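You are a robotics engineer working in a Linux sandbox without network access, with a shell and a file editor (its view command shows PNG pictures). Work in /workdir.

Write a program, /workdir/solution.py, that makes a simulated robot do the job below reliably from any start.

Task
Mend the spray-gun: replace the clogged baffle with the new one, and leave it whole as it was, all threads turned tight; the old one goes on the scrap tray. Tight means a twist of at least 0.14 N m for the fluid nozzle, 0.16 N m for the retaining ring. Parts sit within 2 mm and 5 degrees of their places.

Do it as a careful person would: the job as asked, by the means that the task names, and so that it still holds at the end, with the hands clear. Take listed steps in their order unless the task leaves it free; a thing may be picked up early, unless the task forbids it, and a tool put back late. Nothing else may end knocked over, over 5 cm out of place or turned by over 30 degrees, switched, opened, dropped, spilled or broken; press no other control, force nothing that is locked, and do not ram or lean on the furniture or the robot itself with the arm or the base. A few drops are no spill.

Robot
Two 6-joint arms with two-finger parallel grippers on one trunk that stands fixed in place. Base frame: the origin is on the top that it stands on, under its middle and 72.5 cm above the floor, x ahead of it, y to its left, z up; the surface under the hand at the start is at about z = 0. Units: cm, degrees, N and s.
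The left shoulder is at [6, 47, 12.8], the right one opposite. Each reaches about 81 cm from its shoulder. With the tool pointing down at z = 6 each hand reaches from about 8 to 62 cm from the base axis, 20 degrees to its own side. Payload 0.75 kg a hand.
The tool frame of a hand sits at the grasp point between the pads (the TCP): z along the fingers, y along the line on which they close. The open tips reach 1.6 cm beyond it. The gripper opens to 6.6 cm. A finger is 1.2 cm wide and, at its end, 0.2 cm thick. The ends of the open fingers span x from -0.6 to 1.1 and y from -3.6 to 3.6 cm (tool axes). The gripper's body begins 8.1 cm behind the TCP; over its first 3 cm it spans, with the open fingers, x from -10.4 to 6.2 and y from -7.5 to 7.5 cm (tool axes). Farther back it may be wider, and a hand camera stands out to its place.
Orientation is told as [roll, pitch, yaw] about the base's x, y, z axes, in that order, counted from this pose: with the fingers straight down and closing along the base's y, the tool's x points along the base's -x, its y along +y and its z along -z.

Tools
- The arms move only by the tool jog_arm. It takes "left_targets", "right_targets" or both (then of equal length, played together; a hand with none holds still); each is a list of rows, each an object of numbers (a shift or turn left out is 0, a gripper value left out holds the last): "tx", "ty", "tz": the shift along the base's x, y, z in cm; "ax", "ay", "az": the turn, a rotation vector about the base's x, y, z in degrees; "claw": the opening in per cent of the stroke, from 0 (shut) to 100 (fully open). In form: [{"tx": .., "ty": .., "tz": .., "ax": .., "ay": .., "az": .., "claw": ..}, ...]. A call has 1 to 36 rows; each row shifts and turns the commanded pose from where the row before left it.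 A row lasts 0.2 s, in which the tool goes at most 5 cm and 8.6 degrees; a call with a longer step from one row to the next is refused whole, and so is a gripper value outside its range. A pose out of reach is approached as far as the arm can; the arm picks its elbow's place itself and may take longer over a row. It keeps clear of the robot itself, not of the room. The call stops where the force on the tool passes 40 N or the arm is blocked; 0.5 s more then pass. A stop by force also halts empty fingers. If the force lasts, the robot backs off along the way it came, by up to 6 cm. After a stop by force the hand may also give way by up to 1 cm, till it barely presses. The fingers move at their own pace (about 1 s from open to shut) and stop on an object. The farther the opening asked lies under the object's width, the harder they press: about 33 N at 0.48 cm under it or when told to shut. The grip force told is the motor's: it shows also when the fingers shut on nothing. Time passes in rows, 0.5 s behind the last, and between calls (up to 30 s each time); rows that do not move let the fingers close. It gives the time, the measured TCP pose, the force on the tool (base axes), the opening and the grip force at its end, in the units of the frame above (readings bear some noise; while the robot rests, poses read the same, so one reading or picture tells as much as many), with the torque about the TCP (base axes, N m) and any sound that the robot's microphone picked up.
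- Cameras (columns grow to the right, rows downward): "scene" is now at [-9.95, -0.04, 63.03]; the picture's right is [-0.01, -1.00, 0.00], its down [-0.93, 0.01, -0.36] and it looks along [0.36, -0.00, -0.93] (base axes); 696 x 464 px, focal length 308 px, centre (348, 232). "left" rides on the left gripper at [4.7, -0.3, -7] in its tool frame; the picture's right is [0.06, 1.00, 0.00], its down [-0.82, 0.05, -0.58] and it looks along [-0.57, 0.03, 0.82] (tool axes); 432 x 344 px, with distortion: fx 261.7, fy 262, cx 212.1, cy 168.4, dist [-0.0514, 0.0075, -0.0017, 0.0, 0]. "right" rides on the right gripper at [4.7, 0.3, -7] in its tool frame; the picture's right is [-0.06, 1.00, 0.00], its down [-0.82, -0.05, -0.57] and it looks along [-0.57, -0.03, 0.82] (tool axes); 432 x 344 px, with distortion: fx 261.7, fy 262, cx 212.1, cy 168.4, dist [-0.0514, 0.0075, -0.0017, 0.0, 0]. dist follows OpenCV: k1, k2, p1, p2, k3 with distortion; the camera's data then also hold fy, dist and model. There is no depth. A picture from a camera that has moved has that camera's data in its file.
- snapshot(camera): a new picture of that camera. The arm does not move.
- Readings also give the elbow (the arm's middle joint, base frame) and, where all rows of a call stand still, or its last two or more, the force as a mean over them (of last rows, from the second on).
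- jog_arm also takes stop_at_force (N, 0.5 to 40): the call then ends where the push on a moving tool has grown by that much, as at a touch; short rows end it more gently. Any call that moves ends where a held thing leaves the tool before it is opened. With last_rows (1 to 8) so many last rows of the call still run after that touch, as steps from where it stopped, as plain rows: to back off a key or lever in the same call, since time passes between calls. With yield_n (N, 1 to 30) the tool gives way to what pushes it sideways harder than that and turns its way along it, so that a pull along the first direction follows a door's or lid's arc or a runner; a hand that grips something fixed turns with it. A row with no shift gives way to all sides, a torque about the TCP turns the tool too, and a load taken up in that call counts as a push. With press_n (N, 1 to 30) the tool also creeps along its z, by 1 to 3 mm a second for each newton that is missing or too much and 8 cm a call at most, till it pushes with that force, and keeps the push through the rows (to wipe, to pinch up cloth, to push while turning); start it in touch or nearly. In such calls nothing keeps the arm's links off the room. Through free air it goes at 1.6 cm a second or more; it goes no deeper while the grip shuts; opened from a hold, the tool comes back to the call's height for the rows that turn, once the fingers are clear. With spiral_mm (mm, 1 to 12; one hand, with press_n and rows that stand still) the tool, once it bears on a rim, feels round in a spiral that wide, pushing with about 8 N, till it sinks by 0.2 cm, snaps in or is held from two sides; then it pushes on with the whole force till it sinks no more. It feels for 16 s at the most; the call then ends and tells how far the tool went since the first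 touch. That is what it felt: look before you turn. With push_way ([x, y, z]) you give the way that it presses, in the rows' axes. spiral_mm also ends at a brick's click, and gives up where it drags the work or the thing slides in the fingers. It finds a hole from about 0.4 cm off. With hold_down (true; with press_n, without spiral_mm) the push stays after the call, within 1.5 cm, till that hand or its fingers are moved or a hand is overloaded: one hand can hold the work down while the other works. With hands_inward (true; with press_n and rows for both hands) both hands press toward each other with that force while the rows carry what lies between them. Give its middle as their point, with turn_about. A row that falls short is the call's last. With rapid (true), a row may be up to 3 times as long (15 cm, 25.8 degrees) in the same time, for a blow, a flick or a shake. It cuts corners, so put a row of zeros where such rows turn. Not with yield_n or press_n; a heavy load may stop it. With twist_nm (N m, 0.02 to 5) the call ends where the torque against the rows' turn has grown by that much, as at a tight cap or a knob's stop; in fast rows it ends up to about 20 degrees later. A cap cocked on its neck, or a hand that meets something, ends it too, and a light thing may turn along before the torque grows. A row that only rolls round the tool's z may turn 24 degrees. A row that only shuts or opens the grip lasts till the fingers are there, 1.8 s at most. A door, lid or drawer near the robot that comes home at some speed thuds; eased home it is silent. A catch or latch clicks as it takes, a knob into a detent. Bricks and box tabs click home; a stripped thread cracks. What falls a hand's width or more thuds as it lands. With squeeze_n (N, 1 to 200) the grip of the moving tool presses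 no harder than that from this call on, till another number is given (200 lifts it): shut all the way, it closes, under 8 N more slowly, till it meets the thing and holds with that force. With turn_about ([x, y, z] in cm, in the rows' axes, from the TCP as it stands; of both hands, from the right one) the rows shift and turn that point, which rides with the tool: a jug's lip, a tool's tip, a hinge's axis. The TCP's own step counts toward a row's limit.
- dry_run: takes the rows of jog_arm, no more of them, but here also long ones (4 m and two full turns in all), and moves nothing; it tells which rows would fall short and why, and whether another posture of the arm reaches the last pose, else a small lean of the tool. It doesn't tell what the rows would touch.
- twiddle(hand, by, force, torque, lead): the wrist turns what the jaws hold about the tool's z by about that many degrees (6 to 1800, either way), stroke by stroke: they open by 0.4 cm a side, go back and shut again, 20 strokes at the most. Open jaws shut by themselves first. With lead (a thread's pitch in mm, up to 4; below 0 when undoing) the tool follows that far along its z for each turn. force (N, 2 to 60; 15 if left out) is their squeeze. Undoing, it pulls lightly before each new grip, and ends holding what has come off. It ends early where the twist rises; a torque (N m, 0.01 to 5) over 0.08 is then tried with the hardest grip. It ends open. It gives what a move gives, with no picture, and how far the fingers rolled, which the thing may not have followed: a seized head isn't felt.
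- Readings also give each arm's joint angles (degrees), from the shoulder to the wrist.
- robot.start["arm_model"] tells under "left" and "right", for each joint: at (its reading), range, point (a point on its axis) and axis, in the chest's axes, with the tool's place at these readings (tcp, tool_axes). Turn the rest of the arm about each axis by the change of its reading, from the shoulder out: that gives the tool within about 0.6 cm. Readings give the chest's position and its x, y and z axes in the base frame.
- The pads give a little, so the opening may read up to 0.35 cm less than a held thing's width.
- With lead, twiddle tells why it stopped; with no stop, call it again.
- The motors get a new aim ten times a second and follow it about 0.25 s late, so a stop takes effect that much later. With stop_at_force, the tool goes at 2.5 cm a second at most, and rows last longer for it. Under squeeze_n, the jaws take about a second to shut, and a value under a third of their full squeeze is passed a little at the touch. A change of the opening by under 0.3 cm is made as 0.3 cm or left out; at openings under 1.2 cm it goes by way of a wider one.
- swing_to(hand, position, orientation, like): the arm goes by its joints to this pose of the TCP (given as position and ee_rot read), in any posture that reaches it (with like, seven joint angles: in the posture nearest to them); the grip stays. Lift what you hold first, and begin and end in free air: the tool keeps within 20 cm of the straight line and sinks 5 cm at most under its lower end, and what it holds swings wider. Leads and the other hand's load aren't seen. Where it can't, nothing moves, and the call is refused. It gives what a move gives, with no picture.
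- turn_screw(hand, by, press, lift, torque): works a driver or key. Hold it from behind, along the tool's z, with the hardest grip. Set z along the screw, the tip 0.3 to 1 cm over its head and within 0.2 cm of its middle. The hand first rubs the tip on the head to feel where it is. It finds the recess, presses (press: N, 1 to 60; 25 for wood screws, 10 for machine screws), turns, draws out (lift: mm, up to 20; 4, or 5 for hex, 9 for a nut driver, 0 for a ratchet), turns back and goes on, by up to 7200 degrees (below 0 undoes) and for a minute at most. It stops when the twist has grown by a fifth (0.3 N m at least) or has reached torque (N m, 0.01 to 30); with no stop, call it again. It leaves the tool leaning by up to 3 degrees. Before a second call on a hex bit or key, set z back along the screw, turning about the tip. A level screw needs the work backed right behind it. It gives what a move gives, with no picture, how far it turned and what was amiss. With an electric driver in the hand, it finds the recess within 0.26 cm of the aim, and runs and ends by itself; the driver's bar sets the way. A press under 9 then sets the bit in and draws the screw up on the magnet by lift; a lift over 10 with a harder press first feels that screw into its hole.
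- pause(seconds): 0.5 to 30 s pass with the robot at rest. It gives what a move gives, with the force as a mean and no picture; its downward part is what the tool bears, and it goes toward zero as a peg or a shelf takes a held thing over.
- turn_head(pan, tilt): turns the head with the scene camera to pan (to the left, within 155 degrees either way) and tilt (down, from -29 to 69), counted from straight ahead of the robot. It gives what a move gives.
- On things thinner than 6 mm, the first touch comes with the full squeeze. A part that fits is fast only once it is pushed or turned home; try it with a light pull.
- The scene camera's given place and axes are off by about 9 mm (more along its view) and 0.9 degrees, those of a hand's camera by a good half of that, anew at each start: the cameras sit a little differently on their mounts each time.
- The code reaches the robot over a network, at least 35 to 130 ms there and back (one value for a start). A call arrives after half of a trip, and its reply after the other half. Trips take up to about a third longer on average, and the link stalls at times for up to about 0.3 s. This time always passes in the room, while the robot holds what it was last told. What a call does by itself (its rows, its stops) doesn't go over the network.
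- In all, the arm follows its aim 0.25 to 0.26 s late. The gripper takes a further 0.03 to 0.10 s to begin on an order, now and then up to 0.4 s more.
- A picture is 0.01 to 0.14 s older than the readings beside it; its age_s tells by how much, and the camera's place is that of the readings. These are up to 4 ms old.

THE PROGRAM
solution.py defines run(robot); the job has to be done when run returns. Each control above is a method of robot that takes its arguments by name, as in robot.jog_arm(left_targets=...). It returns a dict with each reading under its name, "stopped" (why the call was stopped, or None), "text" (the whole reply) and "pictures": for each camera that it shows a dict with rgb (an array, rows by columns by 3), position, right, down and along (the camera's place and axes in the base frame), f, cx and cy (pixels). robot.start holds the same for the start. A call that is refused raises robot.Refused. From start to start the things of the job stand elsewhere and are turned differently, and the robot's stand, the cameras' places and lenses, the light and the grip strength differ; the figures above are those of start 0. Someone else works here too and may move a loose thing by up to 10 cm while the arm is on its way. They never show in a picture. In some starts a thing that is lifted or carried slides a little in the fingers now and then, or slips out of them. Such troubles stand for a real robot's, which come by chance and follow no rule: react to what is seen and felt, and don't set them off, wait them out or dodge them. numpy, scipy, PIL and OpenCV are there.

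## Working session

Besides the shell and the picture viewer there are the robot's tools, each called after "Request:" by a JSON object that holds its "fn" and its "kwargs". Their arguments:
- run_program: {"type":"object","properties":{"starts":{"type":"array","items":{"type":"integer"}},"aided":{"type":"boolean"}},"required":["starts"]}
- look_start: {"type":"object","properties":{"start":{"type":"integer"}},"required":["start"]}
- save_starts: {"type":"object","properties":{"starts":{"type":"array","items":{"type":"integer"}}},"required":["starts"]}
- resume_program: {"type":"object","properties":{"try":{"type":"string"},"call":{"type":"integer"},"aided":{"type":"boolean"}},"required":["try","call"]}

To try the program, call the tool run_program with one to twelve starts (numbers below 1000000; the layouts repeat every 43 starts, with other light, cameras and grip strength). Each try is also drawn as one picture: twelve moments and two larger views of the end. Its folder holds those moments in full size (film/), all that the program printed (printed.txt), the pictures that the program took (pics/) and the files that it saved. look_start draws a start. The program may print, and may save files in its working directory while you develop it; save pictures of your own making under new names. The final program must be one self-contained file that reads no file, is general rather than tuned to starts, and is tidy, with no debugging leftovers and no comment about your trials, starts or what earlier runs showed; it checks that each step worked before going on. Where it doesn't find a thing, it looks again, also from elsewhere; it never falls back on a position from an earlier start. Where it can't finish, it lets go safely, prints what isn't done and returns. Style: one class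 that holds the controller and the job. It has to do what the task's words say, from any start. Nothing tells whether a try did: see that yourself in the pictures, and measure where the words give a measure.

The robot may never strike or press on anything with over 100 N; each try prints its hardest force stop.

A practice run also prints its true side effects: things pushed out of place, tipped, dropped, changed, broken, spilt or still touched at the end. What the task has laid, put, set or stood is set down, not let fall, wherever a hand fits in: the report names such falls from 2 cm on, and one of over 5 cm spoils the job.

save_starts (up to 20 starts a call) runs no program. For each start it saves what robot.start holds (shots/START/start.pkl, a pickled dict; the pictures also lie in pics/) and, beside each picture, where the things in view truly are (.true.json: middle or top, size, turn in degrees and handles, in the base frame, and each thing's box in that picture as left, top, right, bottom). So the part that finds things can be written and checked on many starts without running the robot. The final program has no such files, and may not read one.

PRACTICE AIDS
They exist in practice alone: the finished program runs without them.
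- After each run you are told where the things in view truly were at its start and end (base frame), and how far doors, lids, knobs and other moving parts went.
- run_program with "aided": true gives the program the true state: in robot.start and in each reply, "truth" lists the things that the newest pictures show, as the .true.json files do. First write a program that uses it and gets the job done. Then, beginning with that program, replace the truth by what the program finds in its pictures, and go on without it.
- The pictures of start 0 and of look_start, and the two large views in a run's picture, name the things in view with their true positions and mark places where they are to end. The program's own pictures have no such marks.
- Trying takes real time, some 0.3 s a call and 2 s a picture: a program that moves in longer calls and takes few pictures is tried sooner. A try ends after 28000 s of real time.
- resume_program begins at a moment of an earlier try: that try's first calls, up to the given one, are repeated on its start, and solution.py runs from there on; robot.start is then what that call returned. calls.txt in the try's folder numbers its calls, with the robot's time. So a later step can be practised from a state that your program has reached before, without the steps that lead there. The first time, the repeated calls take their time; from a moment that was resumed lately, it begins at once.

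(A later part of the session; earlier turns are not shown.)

```bash
cd /workdir && ls && wc -l core.py job.py solution.py && cat mkfinal.py && cat core.py
```

```text
an1.py
an2.py
an3.py
an4.py
an5.py
an6.py
ba.py
base.py
core.py
core_old.py
core_v10.py
core_v11.py
core_v2.py
core_v3.py
core_v4.py
core_v5.py
core_v6.py
core_v7.py
core_v8.py
core_v9.py
dev.py
dtools.py
e1.py
e2.py
e3.py
e4.py
fall.py
fg.py
final_v1.py
final_v2.py
fitf.py
fitg.py
fitg2.py
fn.py
fp.py
full.py
job.py
job_v1.py
job_v2.py
job_v3.py
job_v4.py
job_v5.py
job_v6.py
job_v7.py
job_v8.py
job_v9.py
log.txt
m0.py
mk.py
mkfinal.py
pics
runs
shots
solution.py
start0
t1.py
t10.py
t11.py
t12.py
t13.py
t14.py
t15.py
t16.py
t17.py
t18.py
t19.py
t2.py
t20.py
t21.py
t22.py
t23.py
t24.py
t25.py
t26.py
t27.py
t28.py
t29.py
t3.py
t30.py
t31.py
t32.py
t33.py
t34.py
t34a.py
t35.py
t36.py
t37.py
t38.py
t39.py
t4.py
t40.py
t41.py
t5.py
t6.py
t7.py
t8.py
t9.py
tmp
tools.py
vis.py
x1.py
x2.py
x3.py
x4.py
   537 core.py
   931 job.py
  1581 solution.py
  3049 total
src=open('core.py').read().rstrip()+'\n\n'+open('job.py').read().rstrip()+'\n\n\ndef run(robot):\n    SprayGunJob(robot).run()\n'
open('solution.py','w').write(src)
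from contextlib import suppress
from types import SimpleNamespace as Record

import cv2
import numpy as np
from numpy.linalg import inv, norm, solve
from scipy.spatial.transform import Rotation

DOWN = np.diag([-1.0, 1.0, -1.0])
JOINTS = [0, 1, 3, 4, 5, 6]
STROKE = 6.6
TIP = 1.6

# For each joint, in degrees: how far friction and weight hold it back, and how widely it settles.
PLAY = np.array([0.12, 1.0, 0.2, 0.15, 0.25, 0.15])
SAG = np.array([0.1, 0.5, 0.3, 0.1, 0.2, 0.1])
SCATTER = np.array([0.06, 0.15, 0.1, 0.1, 0.1, 0.15])

# How far the tool's true pose strays from its calibration: from place to place, and from picture to picture.
SLACK = np.array([0.15, 0.15, 0.2, 0.5, 0.5, 0.5])
JITTER = np.array([0.02, 0.02, 0.02, 0.08, 0.08, 0.08])

# Pictures are balanced on the wooden top and split into lightness, redness and yellowness.
WOOD = np.float32([0.78, 0.64, 0.49])
OPPONENT = np.float32([[1 / 3, 2, 0], [1 / 3, -2, 2], [1 / 3, 0, -2]])

# How these three change on leaving a solid across its outline.
ANY = (0, 0, 0)
LIGHT = (-1, 0, 0)
DARK = (1, 0, 0)
GREY = (0.7, 0.5, 0.5)
WHITE = (-0.6, 0.55, 0.6)
BRASS = (-0.3, -0.2, -0.93)
SHINY = (-0.7, 0, -0.7)
RED = (0, -1, 0)

# seat, entry: the height of a part's foot when it is home, and where it first meets the gun.
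# grasp: the height of the TCP over that foot. colour: lightness, and redness and yellowness for each lightness.
# tilts: how it can come to rest after a fall. waist: where on its axis it is taken then.
PARTS = {
    "retaining ring": Record(width=4.75, height=3.9, seat=10.8, entry=15.0, grasp=2.5, colour=(0.48, 0.08, 0.03),
                             bore=2.05, tilts=(90, 180), waist=2.0, pitch=0.2, twist=0.38),
    "air cap": Record(width=3.06, height=3.0, seat=13.8, entry=15.3, grasp=2.7, colour=(0.65, 0.04, 0.04),
                      bore=1.25, tilts=(97, 180), waist=1.5, pitch=0),
    "fluid nozzle": Record(width=2.16, height=2.1, seat=13.8, entry=14.7, grasp=2.0, colour=(0.7, 0.33, 0.65),
                           bore=0.52, tilts=(90, 130), waist=0.55, pitch=0.13, twist=0.33),
    "seal ring": Record(width=3.1, height=0.8, seat=13.0, entry=14.7, grasp=1.9, colour=(0.67, 0.92, 0.46),
                        bore=0.52, tilts=(90,), waist=0.4, pitch=0),
    "clogged baffle": Record(width=3.4, height=1.2, seat=11.8, entry=14.7, grasp=2.0, colour=(0.48, -0.1, -0.3),
                             bore=0.52, tilts=(90,), waist=0.6, pitch=0),
    "new baffle": Record(width=3.4, height=1.2, seat=11.8, entry=14.7, grasp=2.0, colour=(0.9, 0.05, 0.04),
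                         bore=0.52, tilts=(90,), waist=0.6, pitch=0),
}
RING, CAP, NOZZLE, SEAL, OLD, NEW = PARTS
AHEAD = 55
TABLE = np.stack(np.meshgrid(np.arange(-15, AHEAD, 0.25), np.arange(-50, 55, 0.25), [0.0], indexing="ij"), -1)[:, :, 0]
OVERHEAD = 21.5
HEAD_POSES = (0, 69), (25, 62), (-25, 62), (0, 52)
LOOKOUTS = (18, 30, -90), (18, 16, -90), (30, 24, -135), (20, 20, 0), (22, 22, -180), (16, 12, 60)


class SprayGunJob:
    """Strips the gun, scraps its clogged baffle and builds it up again with the new one.

    Poses are 4 x 4 matrices in a frame whose origin lies on the table under the gun's axis.

    worker: the arm nearer to the gun. helper: the other one. scrapper: the one nearer to the tray.
    fitted: the parts on the gun, from the bottom up. undone: by how many turns the top one is unscrewed.
    loose: whether that one has still to be tightened. turns: the turns that each thread took to come off.
    lying: the places of the parts on the table. fallen: the tilts of those that may not stand upright.
    vacant: places where a part was looked for in vain. misses, false_starts: failures at the present step.
    """

    def __init__(self, robot):
        self.robot, self.now = robot, robot.start
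        self.random = np.random.default_rng(0)
        self.world = np.eye(4)
        self.gun_place, self.scene_error = np.eye(4), np.eye(4)
        self.fitted, self.lying, self.fallen, self.vacant = [OLD, SEAL, NOZZLE, CAP, RING], {}, {}, []
        self.tray, self.leaflet = None, None
        self.undone, self.turns, self.loose = 0, {}, False
        self.misses, self.false_starts = 0, 0
        self.arms = self.left, self.right = self.new_arm("left"), self.new_arm("right")
        self.worker, self.helper, self.scrapper = self.left, self.right, self.right

    # geometry
    @staticmethod
    def rigid(x=(0, 0, 0), turn=(0, 0, 0)):
        T = np.eye(4)
        T[:3, :3] = cv2.Rodrigues(np.radians(np.array(turn, float)))[0]
        T[:3, 3] = x
        return T

    def step(self, x):
        return self.rigid(x[:3], x[3:])

    @staticmethod
    def unstep(T):
        return np.r_[T[:3, 3], Rotation.from_matrix(T[:3, :3]).as_rotvec(degrees=True)]

    @staticmethod
    def frame(R, x):
        U, _, V = np.linalg.svd(R)
        T = np.eye(4)
        T[:3, :3], T[:3, 3] = U @ V, x
        return T

    @staticmethod
    def apply(T, X):
        return X @ T[:3, :3].T + T[:3, 3]

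    @staticmethod
    def gap_between(A, B):
        """Shift and turn, in fixed axes, that lead from pose A to pose B."""
        turn = Rotation.from_matrix(B[:3, :3] @ A[:3, :3].T).as_rotvec(degrees=True)
        return np.r_[B[:3, 3] - A[:3, 3], turn]

    def moved(self, T, x):
        out = self.rigid(turn=x[3:]) @ T
        out[:3, 3] = T[:3, 3] + x[:3]
        return out

    def upright(self, x, yaw, lean=0):
        return self.rigid(x, (0, 0, yaw)) @ self.rigid(turn=(0, -lean, 0)) @ self.frame(DOWN, (0, 0, 0))

    # shapes
    @staticmethod
    def lathe(*circles, at=(0, 0), n=40):
        a = np.arange(n) * 2 * np.pi / n
        return np.vstack([np.c_[at[0] + r * np.cos(a), at[1] + r * np.sin(a), np.full(n, z)] for r, z in circles])

    @staticmethod
    def box(xs, ys, zs):
        return np.array([(x, y, z) for x in xs for y in ys for z in zs], float)

    @staticmethod
    def rod(a, b, r, n=20, phase=0):
        a, b = np.array(a, float), np.array(b, float)
        side = np.cross(b - a, (0, 0, 1)) / norm((b - a)[:2])
        t = np.arange(n) * 2 * np.pi / n + phase
        rim = r * (np.outer(np.cos(t), side) + np.outer(np.sin(t), np.cross(side, b - a) / norm(b - a)))
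        return np.vstack([a + rim, b + rim])

    def shape(self, name):
        """A part as convex solids, each with the look of its outline against the table."""
        lathe = self.lathe
        if name == RING:
            return [(lathe((2.32, 0), (2.41, 0.9), (2.41, 3.14), (2.2, 3.87)), GREY), (lathe((1.56, 3.9)), ANY)]
        if name == CAP:
            horns = [(self.box((-0.43, 0.43), (0.98 * s, 1.31 * s), (2, 3)), ANY) for s in (-1, 1)]
            return [(lathe((1.74, 0), (1.74, 0.38)), ANY), (lathe((1.55, 0.4), (1.55, 1.95)), ANY),
                    (lathe((0.5, 2.1)), ANY)] + horns
        if name == NOZZLE:
            return [(lathe((1.09, 0), (1.09, 1.03)), BRASS), (lathe((1.12, 1.03)), SHINY),
                    (lathe((0.605, 1.29), (0.12, 2.12)), ANY), (lathe((0.12, 2.12), n=12), DARK)]
        if name == SEAL:
            return [(lathe((1.56, 0), (1.56, 0.77)), RED), (lathe((0.53, 0.73)), ANY)]
        if name == OLD:
            return [(lathe((1.7, 0), (1.7, 1.19)), GREY), (lathe((0.55, 1.15)), ANY)]
        holes = [(lathe((0.16, 1.2), at=at, n=12), DARK) for at in lathe((1.2, 0), n=8)]
        return [(lathe((1.71, 0), (1.71, 1.2)), WHITE), (lathe((1.71, 1.2)), LIGHT), (lathe((0.52, 1.2)), DARK)] + holes

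    def resting(self, name, tilt):
        """A part's pose as it rests at this tilt, with its waist over the origin and its top toward x."""
        T = self.rigid(turn=(0, tilt, 0)) @ self.rigid((0, 0, -PARTS[name].waist))
        T[2, 3] -= min(self.apply(T, X)[:, 2].min() for X, _ in self.shape(name))
        return T

    def gun(self):
        """The gun with the parts that are on it. What has been put back loosely only hides what is behind it."""
        lathe, box, rod, on = self.lathe, self.box, self.rod, self.fitted
        solids = [(box((-5.03, 5.03), (-13.56, 4.51), (0, 0.63)), GREY)]
        solids += [(lathe((0.525, 0.82), at=(x, y), n=12), LIGHT) for x in (-3.84, 3.84) for y in (3.21, -12.31)]
        solids += [(box((-3, 3), (-9.9, -4), (0.8, 7)), None), (box((-3.8, 3.8), (-7.6, -6.2), (1, 2.6)), None),
                   (rod((0, -13.17, 3.16), (0, -15.38, 2.73), 0.77), BRASS),
                   (rod((0, -1.6, 6.5), (0, -12.8, 3.9), 1.7, 4, np.pi / 4), None),
                   (rod((-1.7, 0, 5.9), (-3, 0, 5.9), 0.76), BRASS), (lathe((1.1, 1.4), (1.65, 3.5), (1.65, 9)), None),
                   (rod((0, 3.61, 6.83), (0, 4.57, 6.24), 0.97, 6), BRASS),
                   (rod((0, 1.5, 8.44), (0, 3.5, 6.88), 0.757), LIGHT), (lathe((2.05, 9.6), (2.05, 10.7)), None)]
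        if RING in on:
            solids += [(lathe((2.25, 10.8), (2.27, 13.9), (2.15, 14.75)), DARK)]
        else:
            top = 13.8 if SEAL in on else 13.0 if on else 11.8
            solids += [(lathe((2.055, 10.73), (1.89, 11.8)), LIGHT)]
            solids += [(lathe((1.71, 11.8), (1.71, 13)), ANY if OLD in on else None)] * bool(on)
            solids += [(lathe((1.56, 13), (1.56, 13.8)), RED if OLD in on else None)] * (SEAL in on)
            if NOZZLE in on:
                solids += [(lathe((1.08, 13.8), (1.08, 14.9)), ANY), (lathe((0.6, 15.1), (0.1, 15.9)), None)]
            else:
                solids += [(lathe((0.495, top), (0.495, 14.7)), (-0.3, 0.8, -0.5) if SEAL in on else BRASS)]
            solids += [(lathe((1.78, 13.8), (1.78, 14.2)), None)] * (CAP in on)
        if CAP in on:
            solids += [(lathe((1.53, 14.6), (1.53, 15.9)), None), (lathe((1.534, 15.9)), LIGHT),
                       (lathe((0.48, 15.97)), DARK)]
            solids += [(box((-0.43, 0.43), (0.9 * s, 1.35 * s), (15.9, 16.8)), None) for s in (-1, 1)]
        return solids

    def placed(self, T, solids):
        return [(self.apply(T, X), edge) for X, edge in solids]

    @staticmethod
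    def fingers(gap, whole=True):
        tip = [(-0.05, 0, TIP), (0.93, 0, TIP), (0.93, 0.19, TIP), (1.55, 1.49, -1.4), (-1.47, 0.4, -2.4)]
        root = [(-2.9, 0.8, -6.4), (2.3, 4, -2.5), (2.3, 0.8, -5), (-2.6, 4, -5)]
        X = np.array(tip + root * whole) + (0, gap / 2, 0)
        return [X, X * (1, -1, 1)]

    # arms
    def new_arm(self, name):
        model, chest = self.now["arm_model"][name], np.array(self.now["chest position"])
        axes = np.array(model["axis"])[JOINTS]
        arm = Record(name=name, at=np.array(model["at"])[JOINTS], points=np.array(model["point"])[JOINTS] + chest,
                     axes=axes / norm(axes, axis=1)[:, None], limits=np.array(model["range"])[JOINTS],
                     tcp=self.frame(np.array(model["tool_axes"]).T, model["tcp"] + chest),
                     lag=np.r_[np.zeros(12), PLAY], side=np.ones(6), held=None, hold=np.eye(4),
                     hand=1 if name == "left" else -1,
                     lag_cov=np.diag(np.r_[[0.5] * 3, [0.1] * 3, SAG, 0.15 * PLAY] ** 2),
                     seen_at=np.zeros(3), centred=False, cal=np.zeros(18),
                     cov=np.diag(np.r_[1, 1, 1, 2.5, 2.5, 3.5, 1.5, 1.5, 0.2, 0.3, 0.3, 2, SLACK] ** 2))
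        _, pitch, yaw = 5 * np.round(np.array(self.now[name + "_ee_rot"]) / 5)
        arm.command = self.upright(self.now[name + "_position"], yaw, -pitch)
        arm.given_mount = inv(self.reading(arm)) @ self.camera_pose(self.now["pictures"][name])
        arm.mount = arm.given_mount
        return arm

    def reading(self, arm):
        turn = Rotation.from_euler("xyz", self.now[arm.name + "_ee_rot"], degrees=True).as_matrix()
        return self.frame(turn @ DOWN, self.now[arm.name + "_position"])

    def opening(self, arm):
        return self.now[arm.name + "_finger_gap"]

    def forward(self, arm, q):
        T, axes, points = np.eye(4), [], []
        for axis, point, angle in zip(arm.axes, arm.points, q - arm.at):
            axes.append(T[:3, :3] @ axis)
            points.append(self.apply(T, point))
            turn = self.rigid(turn=axis * angle)
            turn[:3, 3] = point - turn[:3, :3] @ point
            T = T @ turn
        T, axes = T @ arm.tcp, np.array(axes)
        return T, np.r_[np.radians(np.cross(axes, T[:3, 3] - points)).T, axes.T], points

    def inverse(self, arm, T, q):
        for _ in range(40):
            now, J, _ = self.forward(arm, q)
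            error = self.gap_between(now, T)
            if norm(error) < 1e-3:
                return q
            change = solve(J.T @ J + 1e-5 * np.eye(6), J.T @ error)
            q = q + change / max(1, np.abs(change).max() / 20)
        return None

    def joints(self, arm, T=None):
        q = np.array(self.now[arm.name + "_joint angles"])[JOINTS]
        return self.inverse(arm, self.reading(arm) if T is None else T, q)

    def tool(self, arm, q=None, cal=None):
        """True pose of the tool in the gun's frame."""
        q, cal = self.joints(arm) if q is None else q, arm.cal if cal is None else cal
        return self.moved(self.step(cal[6:12]) @ self.world @ self.forward(arm, q + cal[:6])[0], cal[12:])

    def joints_for(self, arm, poses):
        """Joint angles that lead from where the arm is through these true poses, or None."""
        path, to_base = [self.joints(arm) + arm.cal[:6]], inv(self.step(arm.cal[6:12]) @ self.world)
        for T in poses:
            path.append(self.inverse(arm, to_base @ self.moved(T, -arm.cal[12:]), path[-1]))
            if path[-1] is None:
                return None
        path = np.array(path[1:]) - arm.cal[:6]
        spare = np.minimum(path - arm.limits[:, 0], arm.limits[:, 1] - path)
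        return path if spare.min() > 1 and spare[:, 2].min() > 16 else None

    def call(self, name, **arguments):
        reply = getattr(self.robot, name)(**arguments)
        if "left_position" in reply:
            self.now = reply
        return reply

    def forget_lag(self, arm):
        arm.command, arm.lag[:6] = self.reading(arm), 0
        arm.lag_cov[:6], arm.lag_cov[:, :6] = 0, 0
        arm.lag_cov[:6, :6] = np.eye(6) * 0.3 ** 2

    def send(self, arm, poses, gap=None, **options):
        rows = []
        for T in poses:
            d = self.gap_between(arm.command, T)
            n = int(max(1, np.ceil(norm(d[:3]) / 4.9), np.ceil(norm(d[3:]) / 8.5)))
            rows += [dict(zip(("tx", "ty", "tz", "ax", "ay", "az"), (d / n).tolist())) for _ in range(n)]
            arm.command = T
        if gap is not None:
            rows[0]["claw"] = float(np.clip(100 * gap / STROKE, 0, 100))
        for i in range(0, len(rows), 36):
            reply = self.call("jog_arm", **{arm.name + "_targets": rows[i:i + 36]}, **options)
            if reply["stopped"] or "out of reach" in reply["text"]:
                self.forget_lag(arm)
                return reply["stopped"] or "it can't get there"
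        return None

    def lag_terms(self, arm, q, side):
        """How the joints' lag depends on: a shift and a turn of the command, their sag, and their friction."""
        T, J, _ = self.forward(arm, q)
        back = inv(J)
        return np.c_[back[:, :3], back[:, 3:] @ T[:3, :3], np.eye(6), np.diag(side)]

    def drive(self, arm, path, gap=None, free=True, slack=False, **options):
        """Runs through joint angles, leading each joint by its lag, which free moves teach."""
        start = turned_at = self.joints(arm)
        idle = np.abs(np.array(path) - start).max(axis=0) < 0.03
        effort = np.where(idle, 0.5, 1) * (1, not slack, not slack, 1, 1, 1)
        before, poses = self.reading(arm), []
        for q in path:
            going = np.abs(q - turned_at) >= 0.03
            arm.side, turned_at = np.where(going, np.sign(q - turned_at), arm.side), np.where(going, q, turned_at)
            H = self.lag_terms(arm, q, arm.side * effort)
            poses.append(self.forward(arm, q + H @ arm.lag)[0])
        stopped = self.send(arm, poses, gap, **options)
        d = self.gap_between(before, self.reading(arm))
        far = min(1, norm(d[:3]) / 30 + norm(d[3:]) / 300)
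        arm.lag_cov += np.diag(np.repeat([0.03 ** 2 + 0.3 ** 2 * far, 1e-4, 1e-4 + 0.2 ** 2 * far, 0], (3, 3, 6, 6)))
        if stopped and not options.keys() & {"stop_at_force", "twist_nm"}:
            raise RuntimeError("the arm was stopped: %s" % stopped)
        if free and not stopped:
            now = self.joints(arm)
            stuck = (effort < 1) | ((np.abs(now - start) < 0.06) & (arm.side * (q - now) < 0))
            noise = np.diag((0.14 + 2 * PLAY * stuck) ** 2)
            gain = arm.lag_cov @ H.T @ inv(H @ arm.lag_cov @ H.T + noise)
            arm.lag = arm.lag + gain @ (q - now)
            arm.lag_cov -= gain @ H @ arm.lag_cov
        return stopped

    def follow(self, arm, poses, gap=None, **options):
        path = self.joints_for(arm, poses)
        if path is None:
            raise RuntimeError("a place is out of reach")
        return self.drive(arm, path, gap, **options)

    @staticmethod
    def yaw_of(T, middle=0):
        return (np.degrees(np.arctan2(-T[0, 1], T[1, 1])) - middle + 180) % 360 - 180 + middle

    def route(self, arm, goals, pace=3.0):
        """Straight lines from the tool through the goals, easing into each; the wrist turns within its range."""
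        poses = [self.tool(arm)]
        for B in goals:
            A = poses[-1]
            swing = self.yaw_of(B, -65 * arm.hand) - self.yaw_of(A, -65 * arm.hand)
            d = self.gap_between(self.moved(A, np.r_[0, 0, 0, 0, 0, swing]), B)
            d[3:] = self.rigid(turn=(0, 0, -swing))[:3, :3] @ d[3:]
            n = int(max(1, np.ceil(norm(d[:3]) / pace), np.ceil(np.hypot(norm(d[3:]), swing) / 7)))
            share = np.linspace(0, 1, n + 1 + (n > 2))[1:]
            for s in 0.6 * share + 0.4 * np.sin(share * np.pi / 2):
                poses.append(self.moved(self.moved(A, d * s), np.r_[0, 0, 0, 0, 0, swing * s]))
        return poses[1:]

    def go(self, arm, *goals, pace=3.0, gap=None, **options):
        return self.follow(arm, self.route(arm, goals, pace), gap, **options)

    def trim(self, arm, goal, across=0.04, height=0.08, tilt=0.5):
        """Settles at a pose with the joints that serve best; each one that is moved brings its own scatter."""
        scale = np.array([across, across, height, tilt, tilt, 1.2])
        for _ in range(12):
            q = self.joints(arm)
            miss = self.gap_between(self.tool(arm, q), goal) / scale
            if np.abs(miss).max() < 1:
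                return True
            J = np.kron(np.eye(2), self.world[:3, :3]) @ self.forward(arm, q)[1] / scale[:, None]
            options = []
            for used in np.array(list(np.ndindex(*[2] * 6))[1:], bool):
                change = np.zeros(6)
                change[used] = np.linalg.lstsq(J[:, used], miss, rcond=None)[0]
                scatter = SCATTER * used * np.where(change * arm.side < 0, 1.3, 1)
                options.append((norm(miss - J @ change) ** 2 + 0.6 * norm(J * scatter) ** 2, change))
            self.drive(arm, [q + min(options, key=lambda o: o[0])[1]])
        return False

    def grip(self, arm, gap, **options):
        self.send(arm, [arm.command], gap, **options)
        return self.opening(arm)

    # seeing
    def camera_pose(self, picture):
        return self.frame(np.array([picture[k] for k in ("right", "down", "along")]).T, picture["position"])

    @staticmethod
    def balanced(rgb):
        pixels = rgb[::3, ::3].reshape(-1, 3).astype(np.float32)
        red, green, blue = pixels.T
        warm = pixels[(red > 1.12 * blue) & (red < 1.6 * green) & (green > 60)]
        image = np.sqrt(rgb * (WOOD / np.median(warm if len(warm) > 200 else pixels + 1, axis=0))) @ OPPONENT
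        return np.dstack([cv2.GaussianBlur(image[..., i], (0, 0), blur) for i, blur in enumerate((0.6, 0.9, 0.9))])

    def view(self, picture):
        rgb = picture["rgb"]
        return Record(rgb=rgb, image=self.balanced(rgb),
                      focal=np.array([picture["f"], picture.get("fy", picture["f"])]),
                      centre=np.array([picture["cx"], picture["cy"]]), dist=picture.get("dist", np.zeros(5)),
                      given=self.camera_pose(picture), size=np.array(rgb.shape[1::-1]),
                      blocked=np.zeros(rgb.shape[:2], np.uint8))

    def look(self, arm):
        view = self.view(self.call("snapshot", camera=arm.name)["pictures"][arm.name])
        view.q = self.joints(arm)
        view.pose = self.tool(arm, view.q) @ arm.mount
        self.block(view, [self.apply(inv(arm.mount), X) for X in self.fingers(self.opening(arm))])
        return view

    @staticmethod
    def project(view, X):
        p = X[..., :2] / np.maximum(X[..., 2:], 0.3)
        x, y = p[..., 0], p[..., 1]
        k1, k2, p1, p2, k3 = view.dist
        r = np.minimum(x * x + y * y, 2)
        gain = 1 + r * (k1 + r * (k2 + r * k3))
        bent = np.stack([x * gain + 2 * p1 * x * y + p2 * (r + 2 * x * x),
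                         y * gain + 2 * p2 * x * y + p1 * (r + 2 * y * y)], -1)
        return bent * view.focal + view.centre

    def cover(self, view, mask, X, margin=4):
        """Paints a convex solid, given in the camera's frame, and tells the corners of its outline."""
        uv = np.clip(self.project(view, X), -20000, 20000).astype(np.float32)
        rim = cv2.convexHull(uv, returnPoints=False).ravel()
        polygon = np.round(uv[rim]).astype(np.int32)
        cv2.fillConvexPoly(mask, polygon, 1)
        cv2.polylines(mask, [polygon], True, 1, margin)
        return np.r_[rim, rim[0]], uv

    def block(self, view, solids, margin=5):
        """Marks what convex solids hide, as far as they are in front of the camera."""
        for X in solids:
            front, back = X[X[:, 2] > 1.5][:, None], X[X[:, 2] <= 1.5]
            cut = front + (back - front) * (front[..., 2:] - 1.5) / (front[..., 2:] - back[:, 2:])
            if len(front):
                self.cover(view, view.blocked, np.hstack([front, cut]).reshape(-1, 3), margin)

    def outline(self, view, solids, pose, spacing=4.0, blocked=True):
        """Visible points on the rims of convex solids, which are listed from back to front."""
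        covered = view.blocked * np.uint8(blocked)
        found = [np.zeros((0, 9))]
        for X, edge in solids[::-1]:
            hidden = covered.copy()
            rim, uv = self.cover(view, covered, self.apply(pose, X))
            along = np.r_[0, np.cumsum(norm(np.diff(uv[rim], axis=0), axis=1) + 1e-6)]
            if along[-1] < 10:
                covered = hidden
            elif edge is not None:
                n = max(8, int(along[-1] / spacing))
                s = (np.arange(n) + 0.5) * along[-1] / n
                k = np.searchsorted(along, s) - 1
                A, B = X[rim[k]], X[rim[k + 1]]
                P = A + (B - A) * ((s - along[k]) / (along[k + 1] - along[k]))[:, None]
                at = np.round(self.project(view, self.apply(pose, P))).astype(int)
                keep = np.all((at > 3) & (at < view.size - 4), axis=1)
                keep[keep] = hidden[at[keep, 1], at[keep, 0]] == 0
                found.append(np.c_[P, (B - A) / norm(B - A, axis=1)[:, None], np.tile(edge, (n, 1))][keep])
        return np.vstack(found)

    def normals(self, view, marks, pose):
        X = self.apply(pose, marks[:, :3])
        uv = self.project(view, X)
        tangent = self.project(view, X + 0.01 * marks[:, 3:6] @ pose[:3, :3].T) - uv
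        tangent /= norm(tangent, axis=1)[:, None] + 1e-12
        return X, uv, tangent, tangent[:, ::-1] * (1, -1)

    def edges(self, view, marks, pose, reach):
        """For each outline point: its normal in the picture, the way to the best edge, and that edge's strength."""
        X, uv, tangent, normal = self.normals(view, marks, pose)
        s = np.arange(-reach - 1, reach + 1.01, 0.5)
        rays = uv[:, None] + s[:, None] * normal[:, None]
        profile = sum(cv2.remap(view.image, (rays + o * tangent[:, None]).astype(np.float32), None, cv2.INTER_LINEAR,
                                borderMode=cv2.BORDER_REPLICATE) for o in (-1, 0, 1)) / 3
        slope, colour = profile[:, 2:] - profile[:, :-2], marks[:, None, 6:].astype(np.float32)
        e = np.where(colour.any(axis=2), (slope * colour).sum(axis=2), norm(slope, axis=2))
        before, here, after, s = e[:, :-2], e[:, 1:-1], e[:, 2:], s[2:-2]
        merit = (here > before) * (here >= after) * np.minimum(here, 0.08 + 0.3 * here) * np.exp(-(s / reach) ** 2)
        best = np.arange(len(X)), merit.argmax(axis=1)
        a, b, c = before[best], here[best], after[best]
        strength = b * (merit[best] > 0)
        offset = s[best[1]] + np.clip(0.25 * (a - c) / np.minimum(a - 2 * b + c, -1e-9), -0.25, 0.25)
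        return X, normal, offset, strength

    def align(self, view, marks, pose, x, prior, reaches):
        for reach in reaches:
            T = pose @ self.step(x)
            X, normal, offset, strength = self.edges(view, marks, T, reach)
            g = np.c_[normal, -(normal * X[:, :2]).sum(axis=1) / X[:, 2]] * (view.focal[0] / X[:, 2:]) @ pose[:3, :3]
            J = np.c_[g, np.radians(np.cross((X - T[:3, 3]) @ pose[:3, :3], g))]
            trust, change = np.clip(strength / 0.04 - 0.2, 0, 1), np.zeros(6)
            for _ in range(4):
                w = trust / (1 + ((offset - J @ change) / max(0.5, reach / 4)) ** 2)
                information = J.T @ (w[:, None] * J)
                change = solve(information + prior, J.T @ (w * offset) - prior @ x)
            x = x + change
        hits = trust * np.exp(-(offset - J @ change) ** 2)
        return x, hits.sum() / max(len(hits), 20), information

    def guesses(self, view, solids, pose, cov, count):
        """Draws many corrections of a pose and keeps those that lay most of the outline on edges."""
        marks = self.outline(view, solids, pose, 7, blocked=False)
        if len(marks) < 8:
            return []
        _, uv, _, normal = self.normals(view, marks, pose)
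        flow = np.array([self.normals(view, marks, pose @ self.step(0.01 * e))[1] - uv for e in np.eye(6)]) / 0.01
        draws = 1.3 * self.random.normal(size=(250, 200, 6)) @ np.linalg.cholesky(cov).T
        slopes = np.array([cv2.Sobel(view.image, -1, *way, scale=1 / 8) for way in ((1, 0), (0, 1))])
        slopes[:, view.blocked > 0] = 0
        total = np.zeros(draws.shape[:2])
        for i, colour in enumerate(marks[:, 6:].astype(np.float32)):
            at = (uv[i] + draws @ flow[:, i]).astype(np.float32)
            low = np.clip(at.min(axis=(0, 1)) - 3, 0, view.size - 8).astype(int)
            high = np.clip(at.max(axis=(0, 1)) + 4, low + 8, view.size).astype(int)
            slope = np.tensordot(normal[i].astype(np.float32), slopes[:, low[1]:high[1], low[0]:high[0]], 1)
            strength = slope @ colour if colour.any() else norm(slope, axis=2)
            strength = cv2.dilate(np.clip(strength / 0.05 - 0.25, 0, 1), np.ones((4, 4)))
            total += cv2.remap(strength, at - np.float32(low), None, cv2.INTER_LINEAR)
        best = draws.reshape(-1, 6)[np.argsort(-total.ravel())[:400]]
        shifts, kept = np.tensordot(best, flow, 1), []
        while len(best) and len(kept) < count:
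            kept.append(best[0])
            apart = norm(shifts - shifts[0], axis=2).mean(axis=1) > 2.5
            best, shifts = best[apart], shifts[apart]
        return kept

    def fit(self, view, solids, pose, cov, count=5):
        """Refines a pose in the camera's frame; gives the correction, the share of edges met and the information."""
        prior, results = inv(cov), [(np.zeros(6), 0, np.zeros((6, 6)))]
        for x in [np.zeros(6)] + self.guesses(view, solids, pose, cov, count):
            for spacing, reaches in ((6, (3, 3) if x.any() else (6, 4)), (3, (3, 2, 2, 2))):
                marks = self.outline(view, solids, pose @ self.step(x), spacing)
                if len(marks) < 8:
                    break
                x, score, information = self.align(view, marks, pose, x, prior, reaches)
            else:
                results.append((x, score, information))
        return max(results, key=lambda r: r[1] - 0.003 * r[0] @ prior @ r[0])
```

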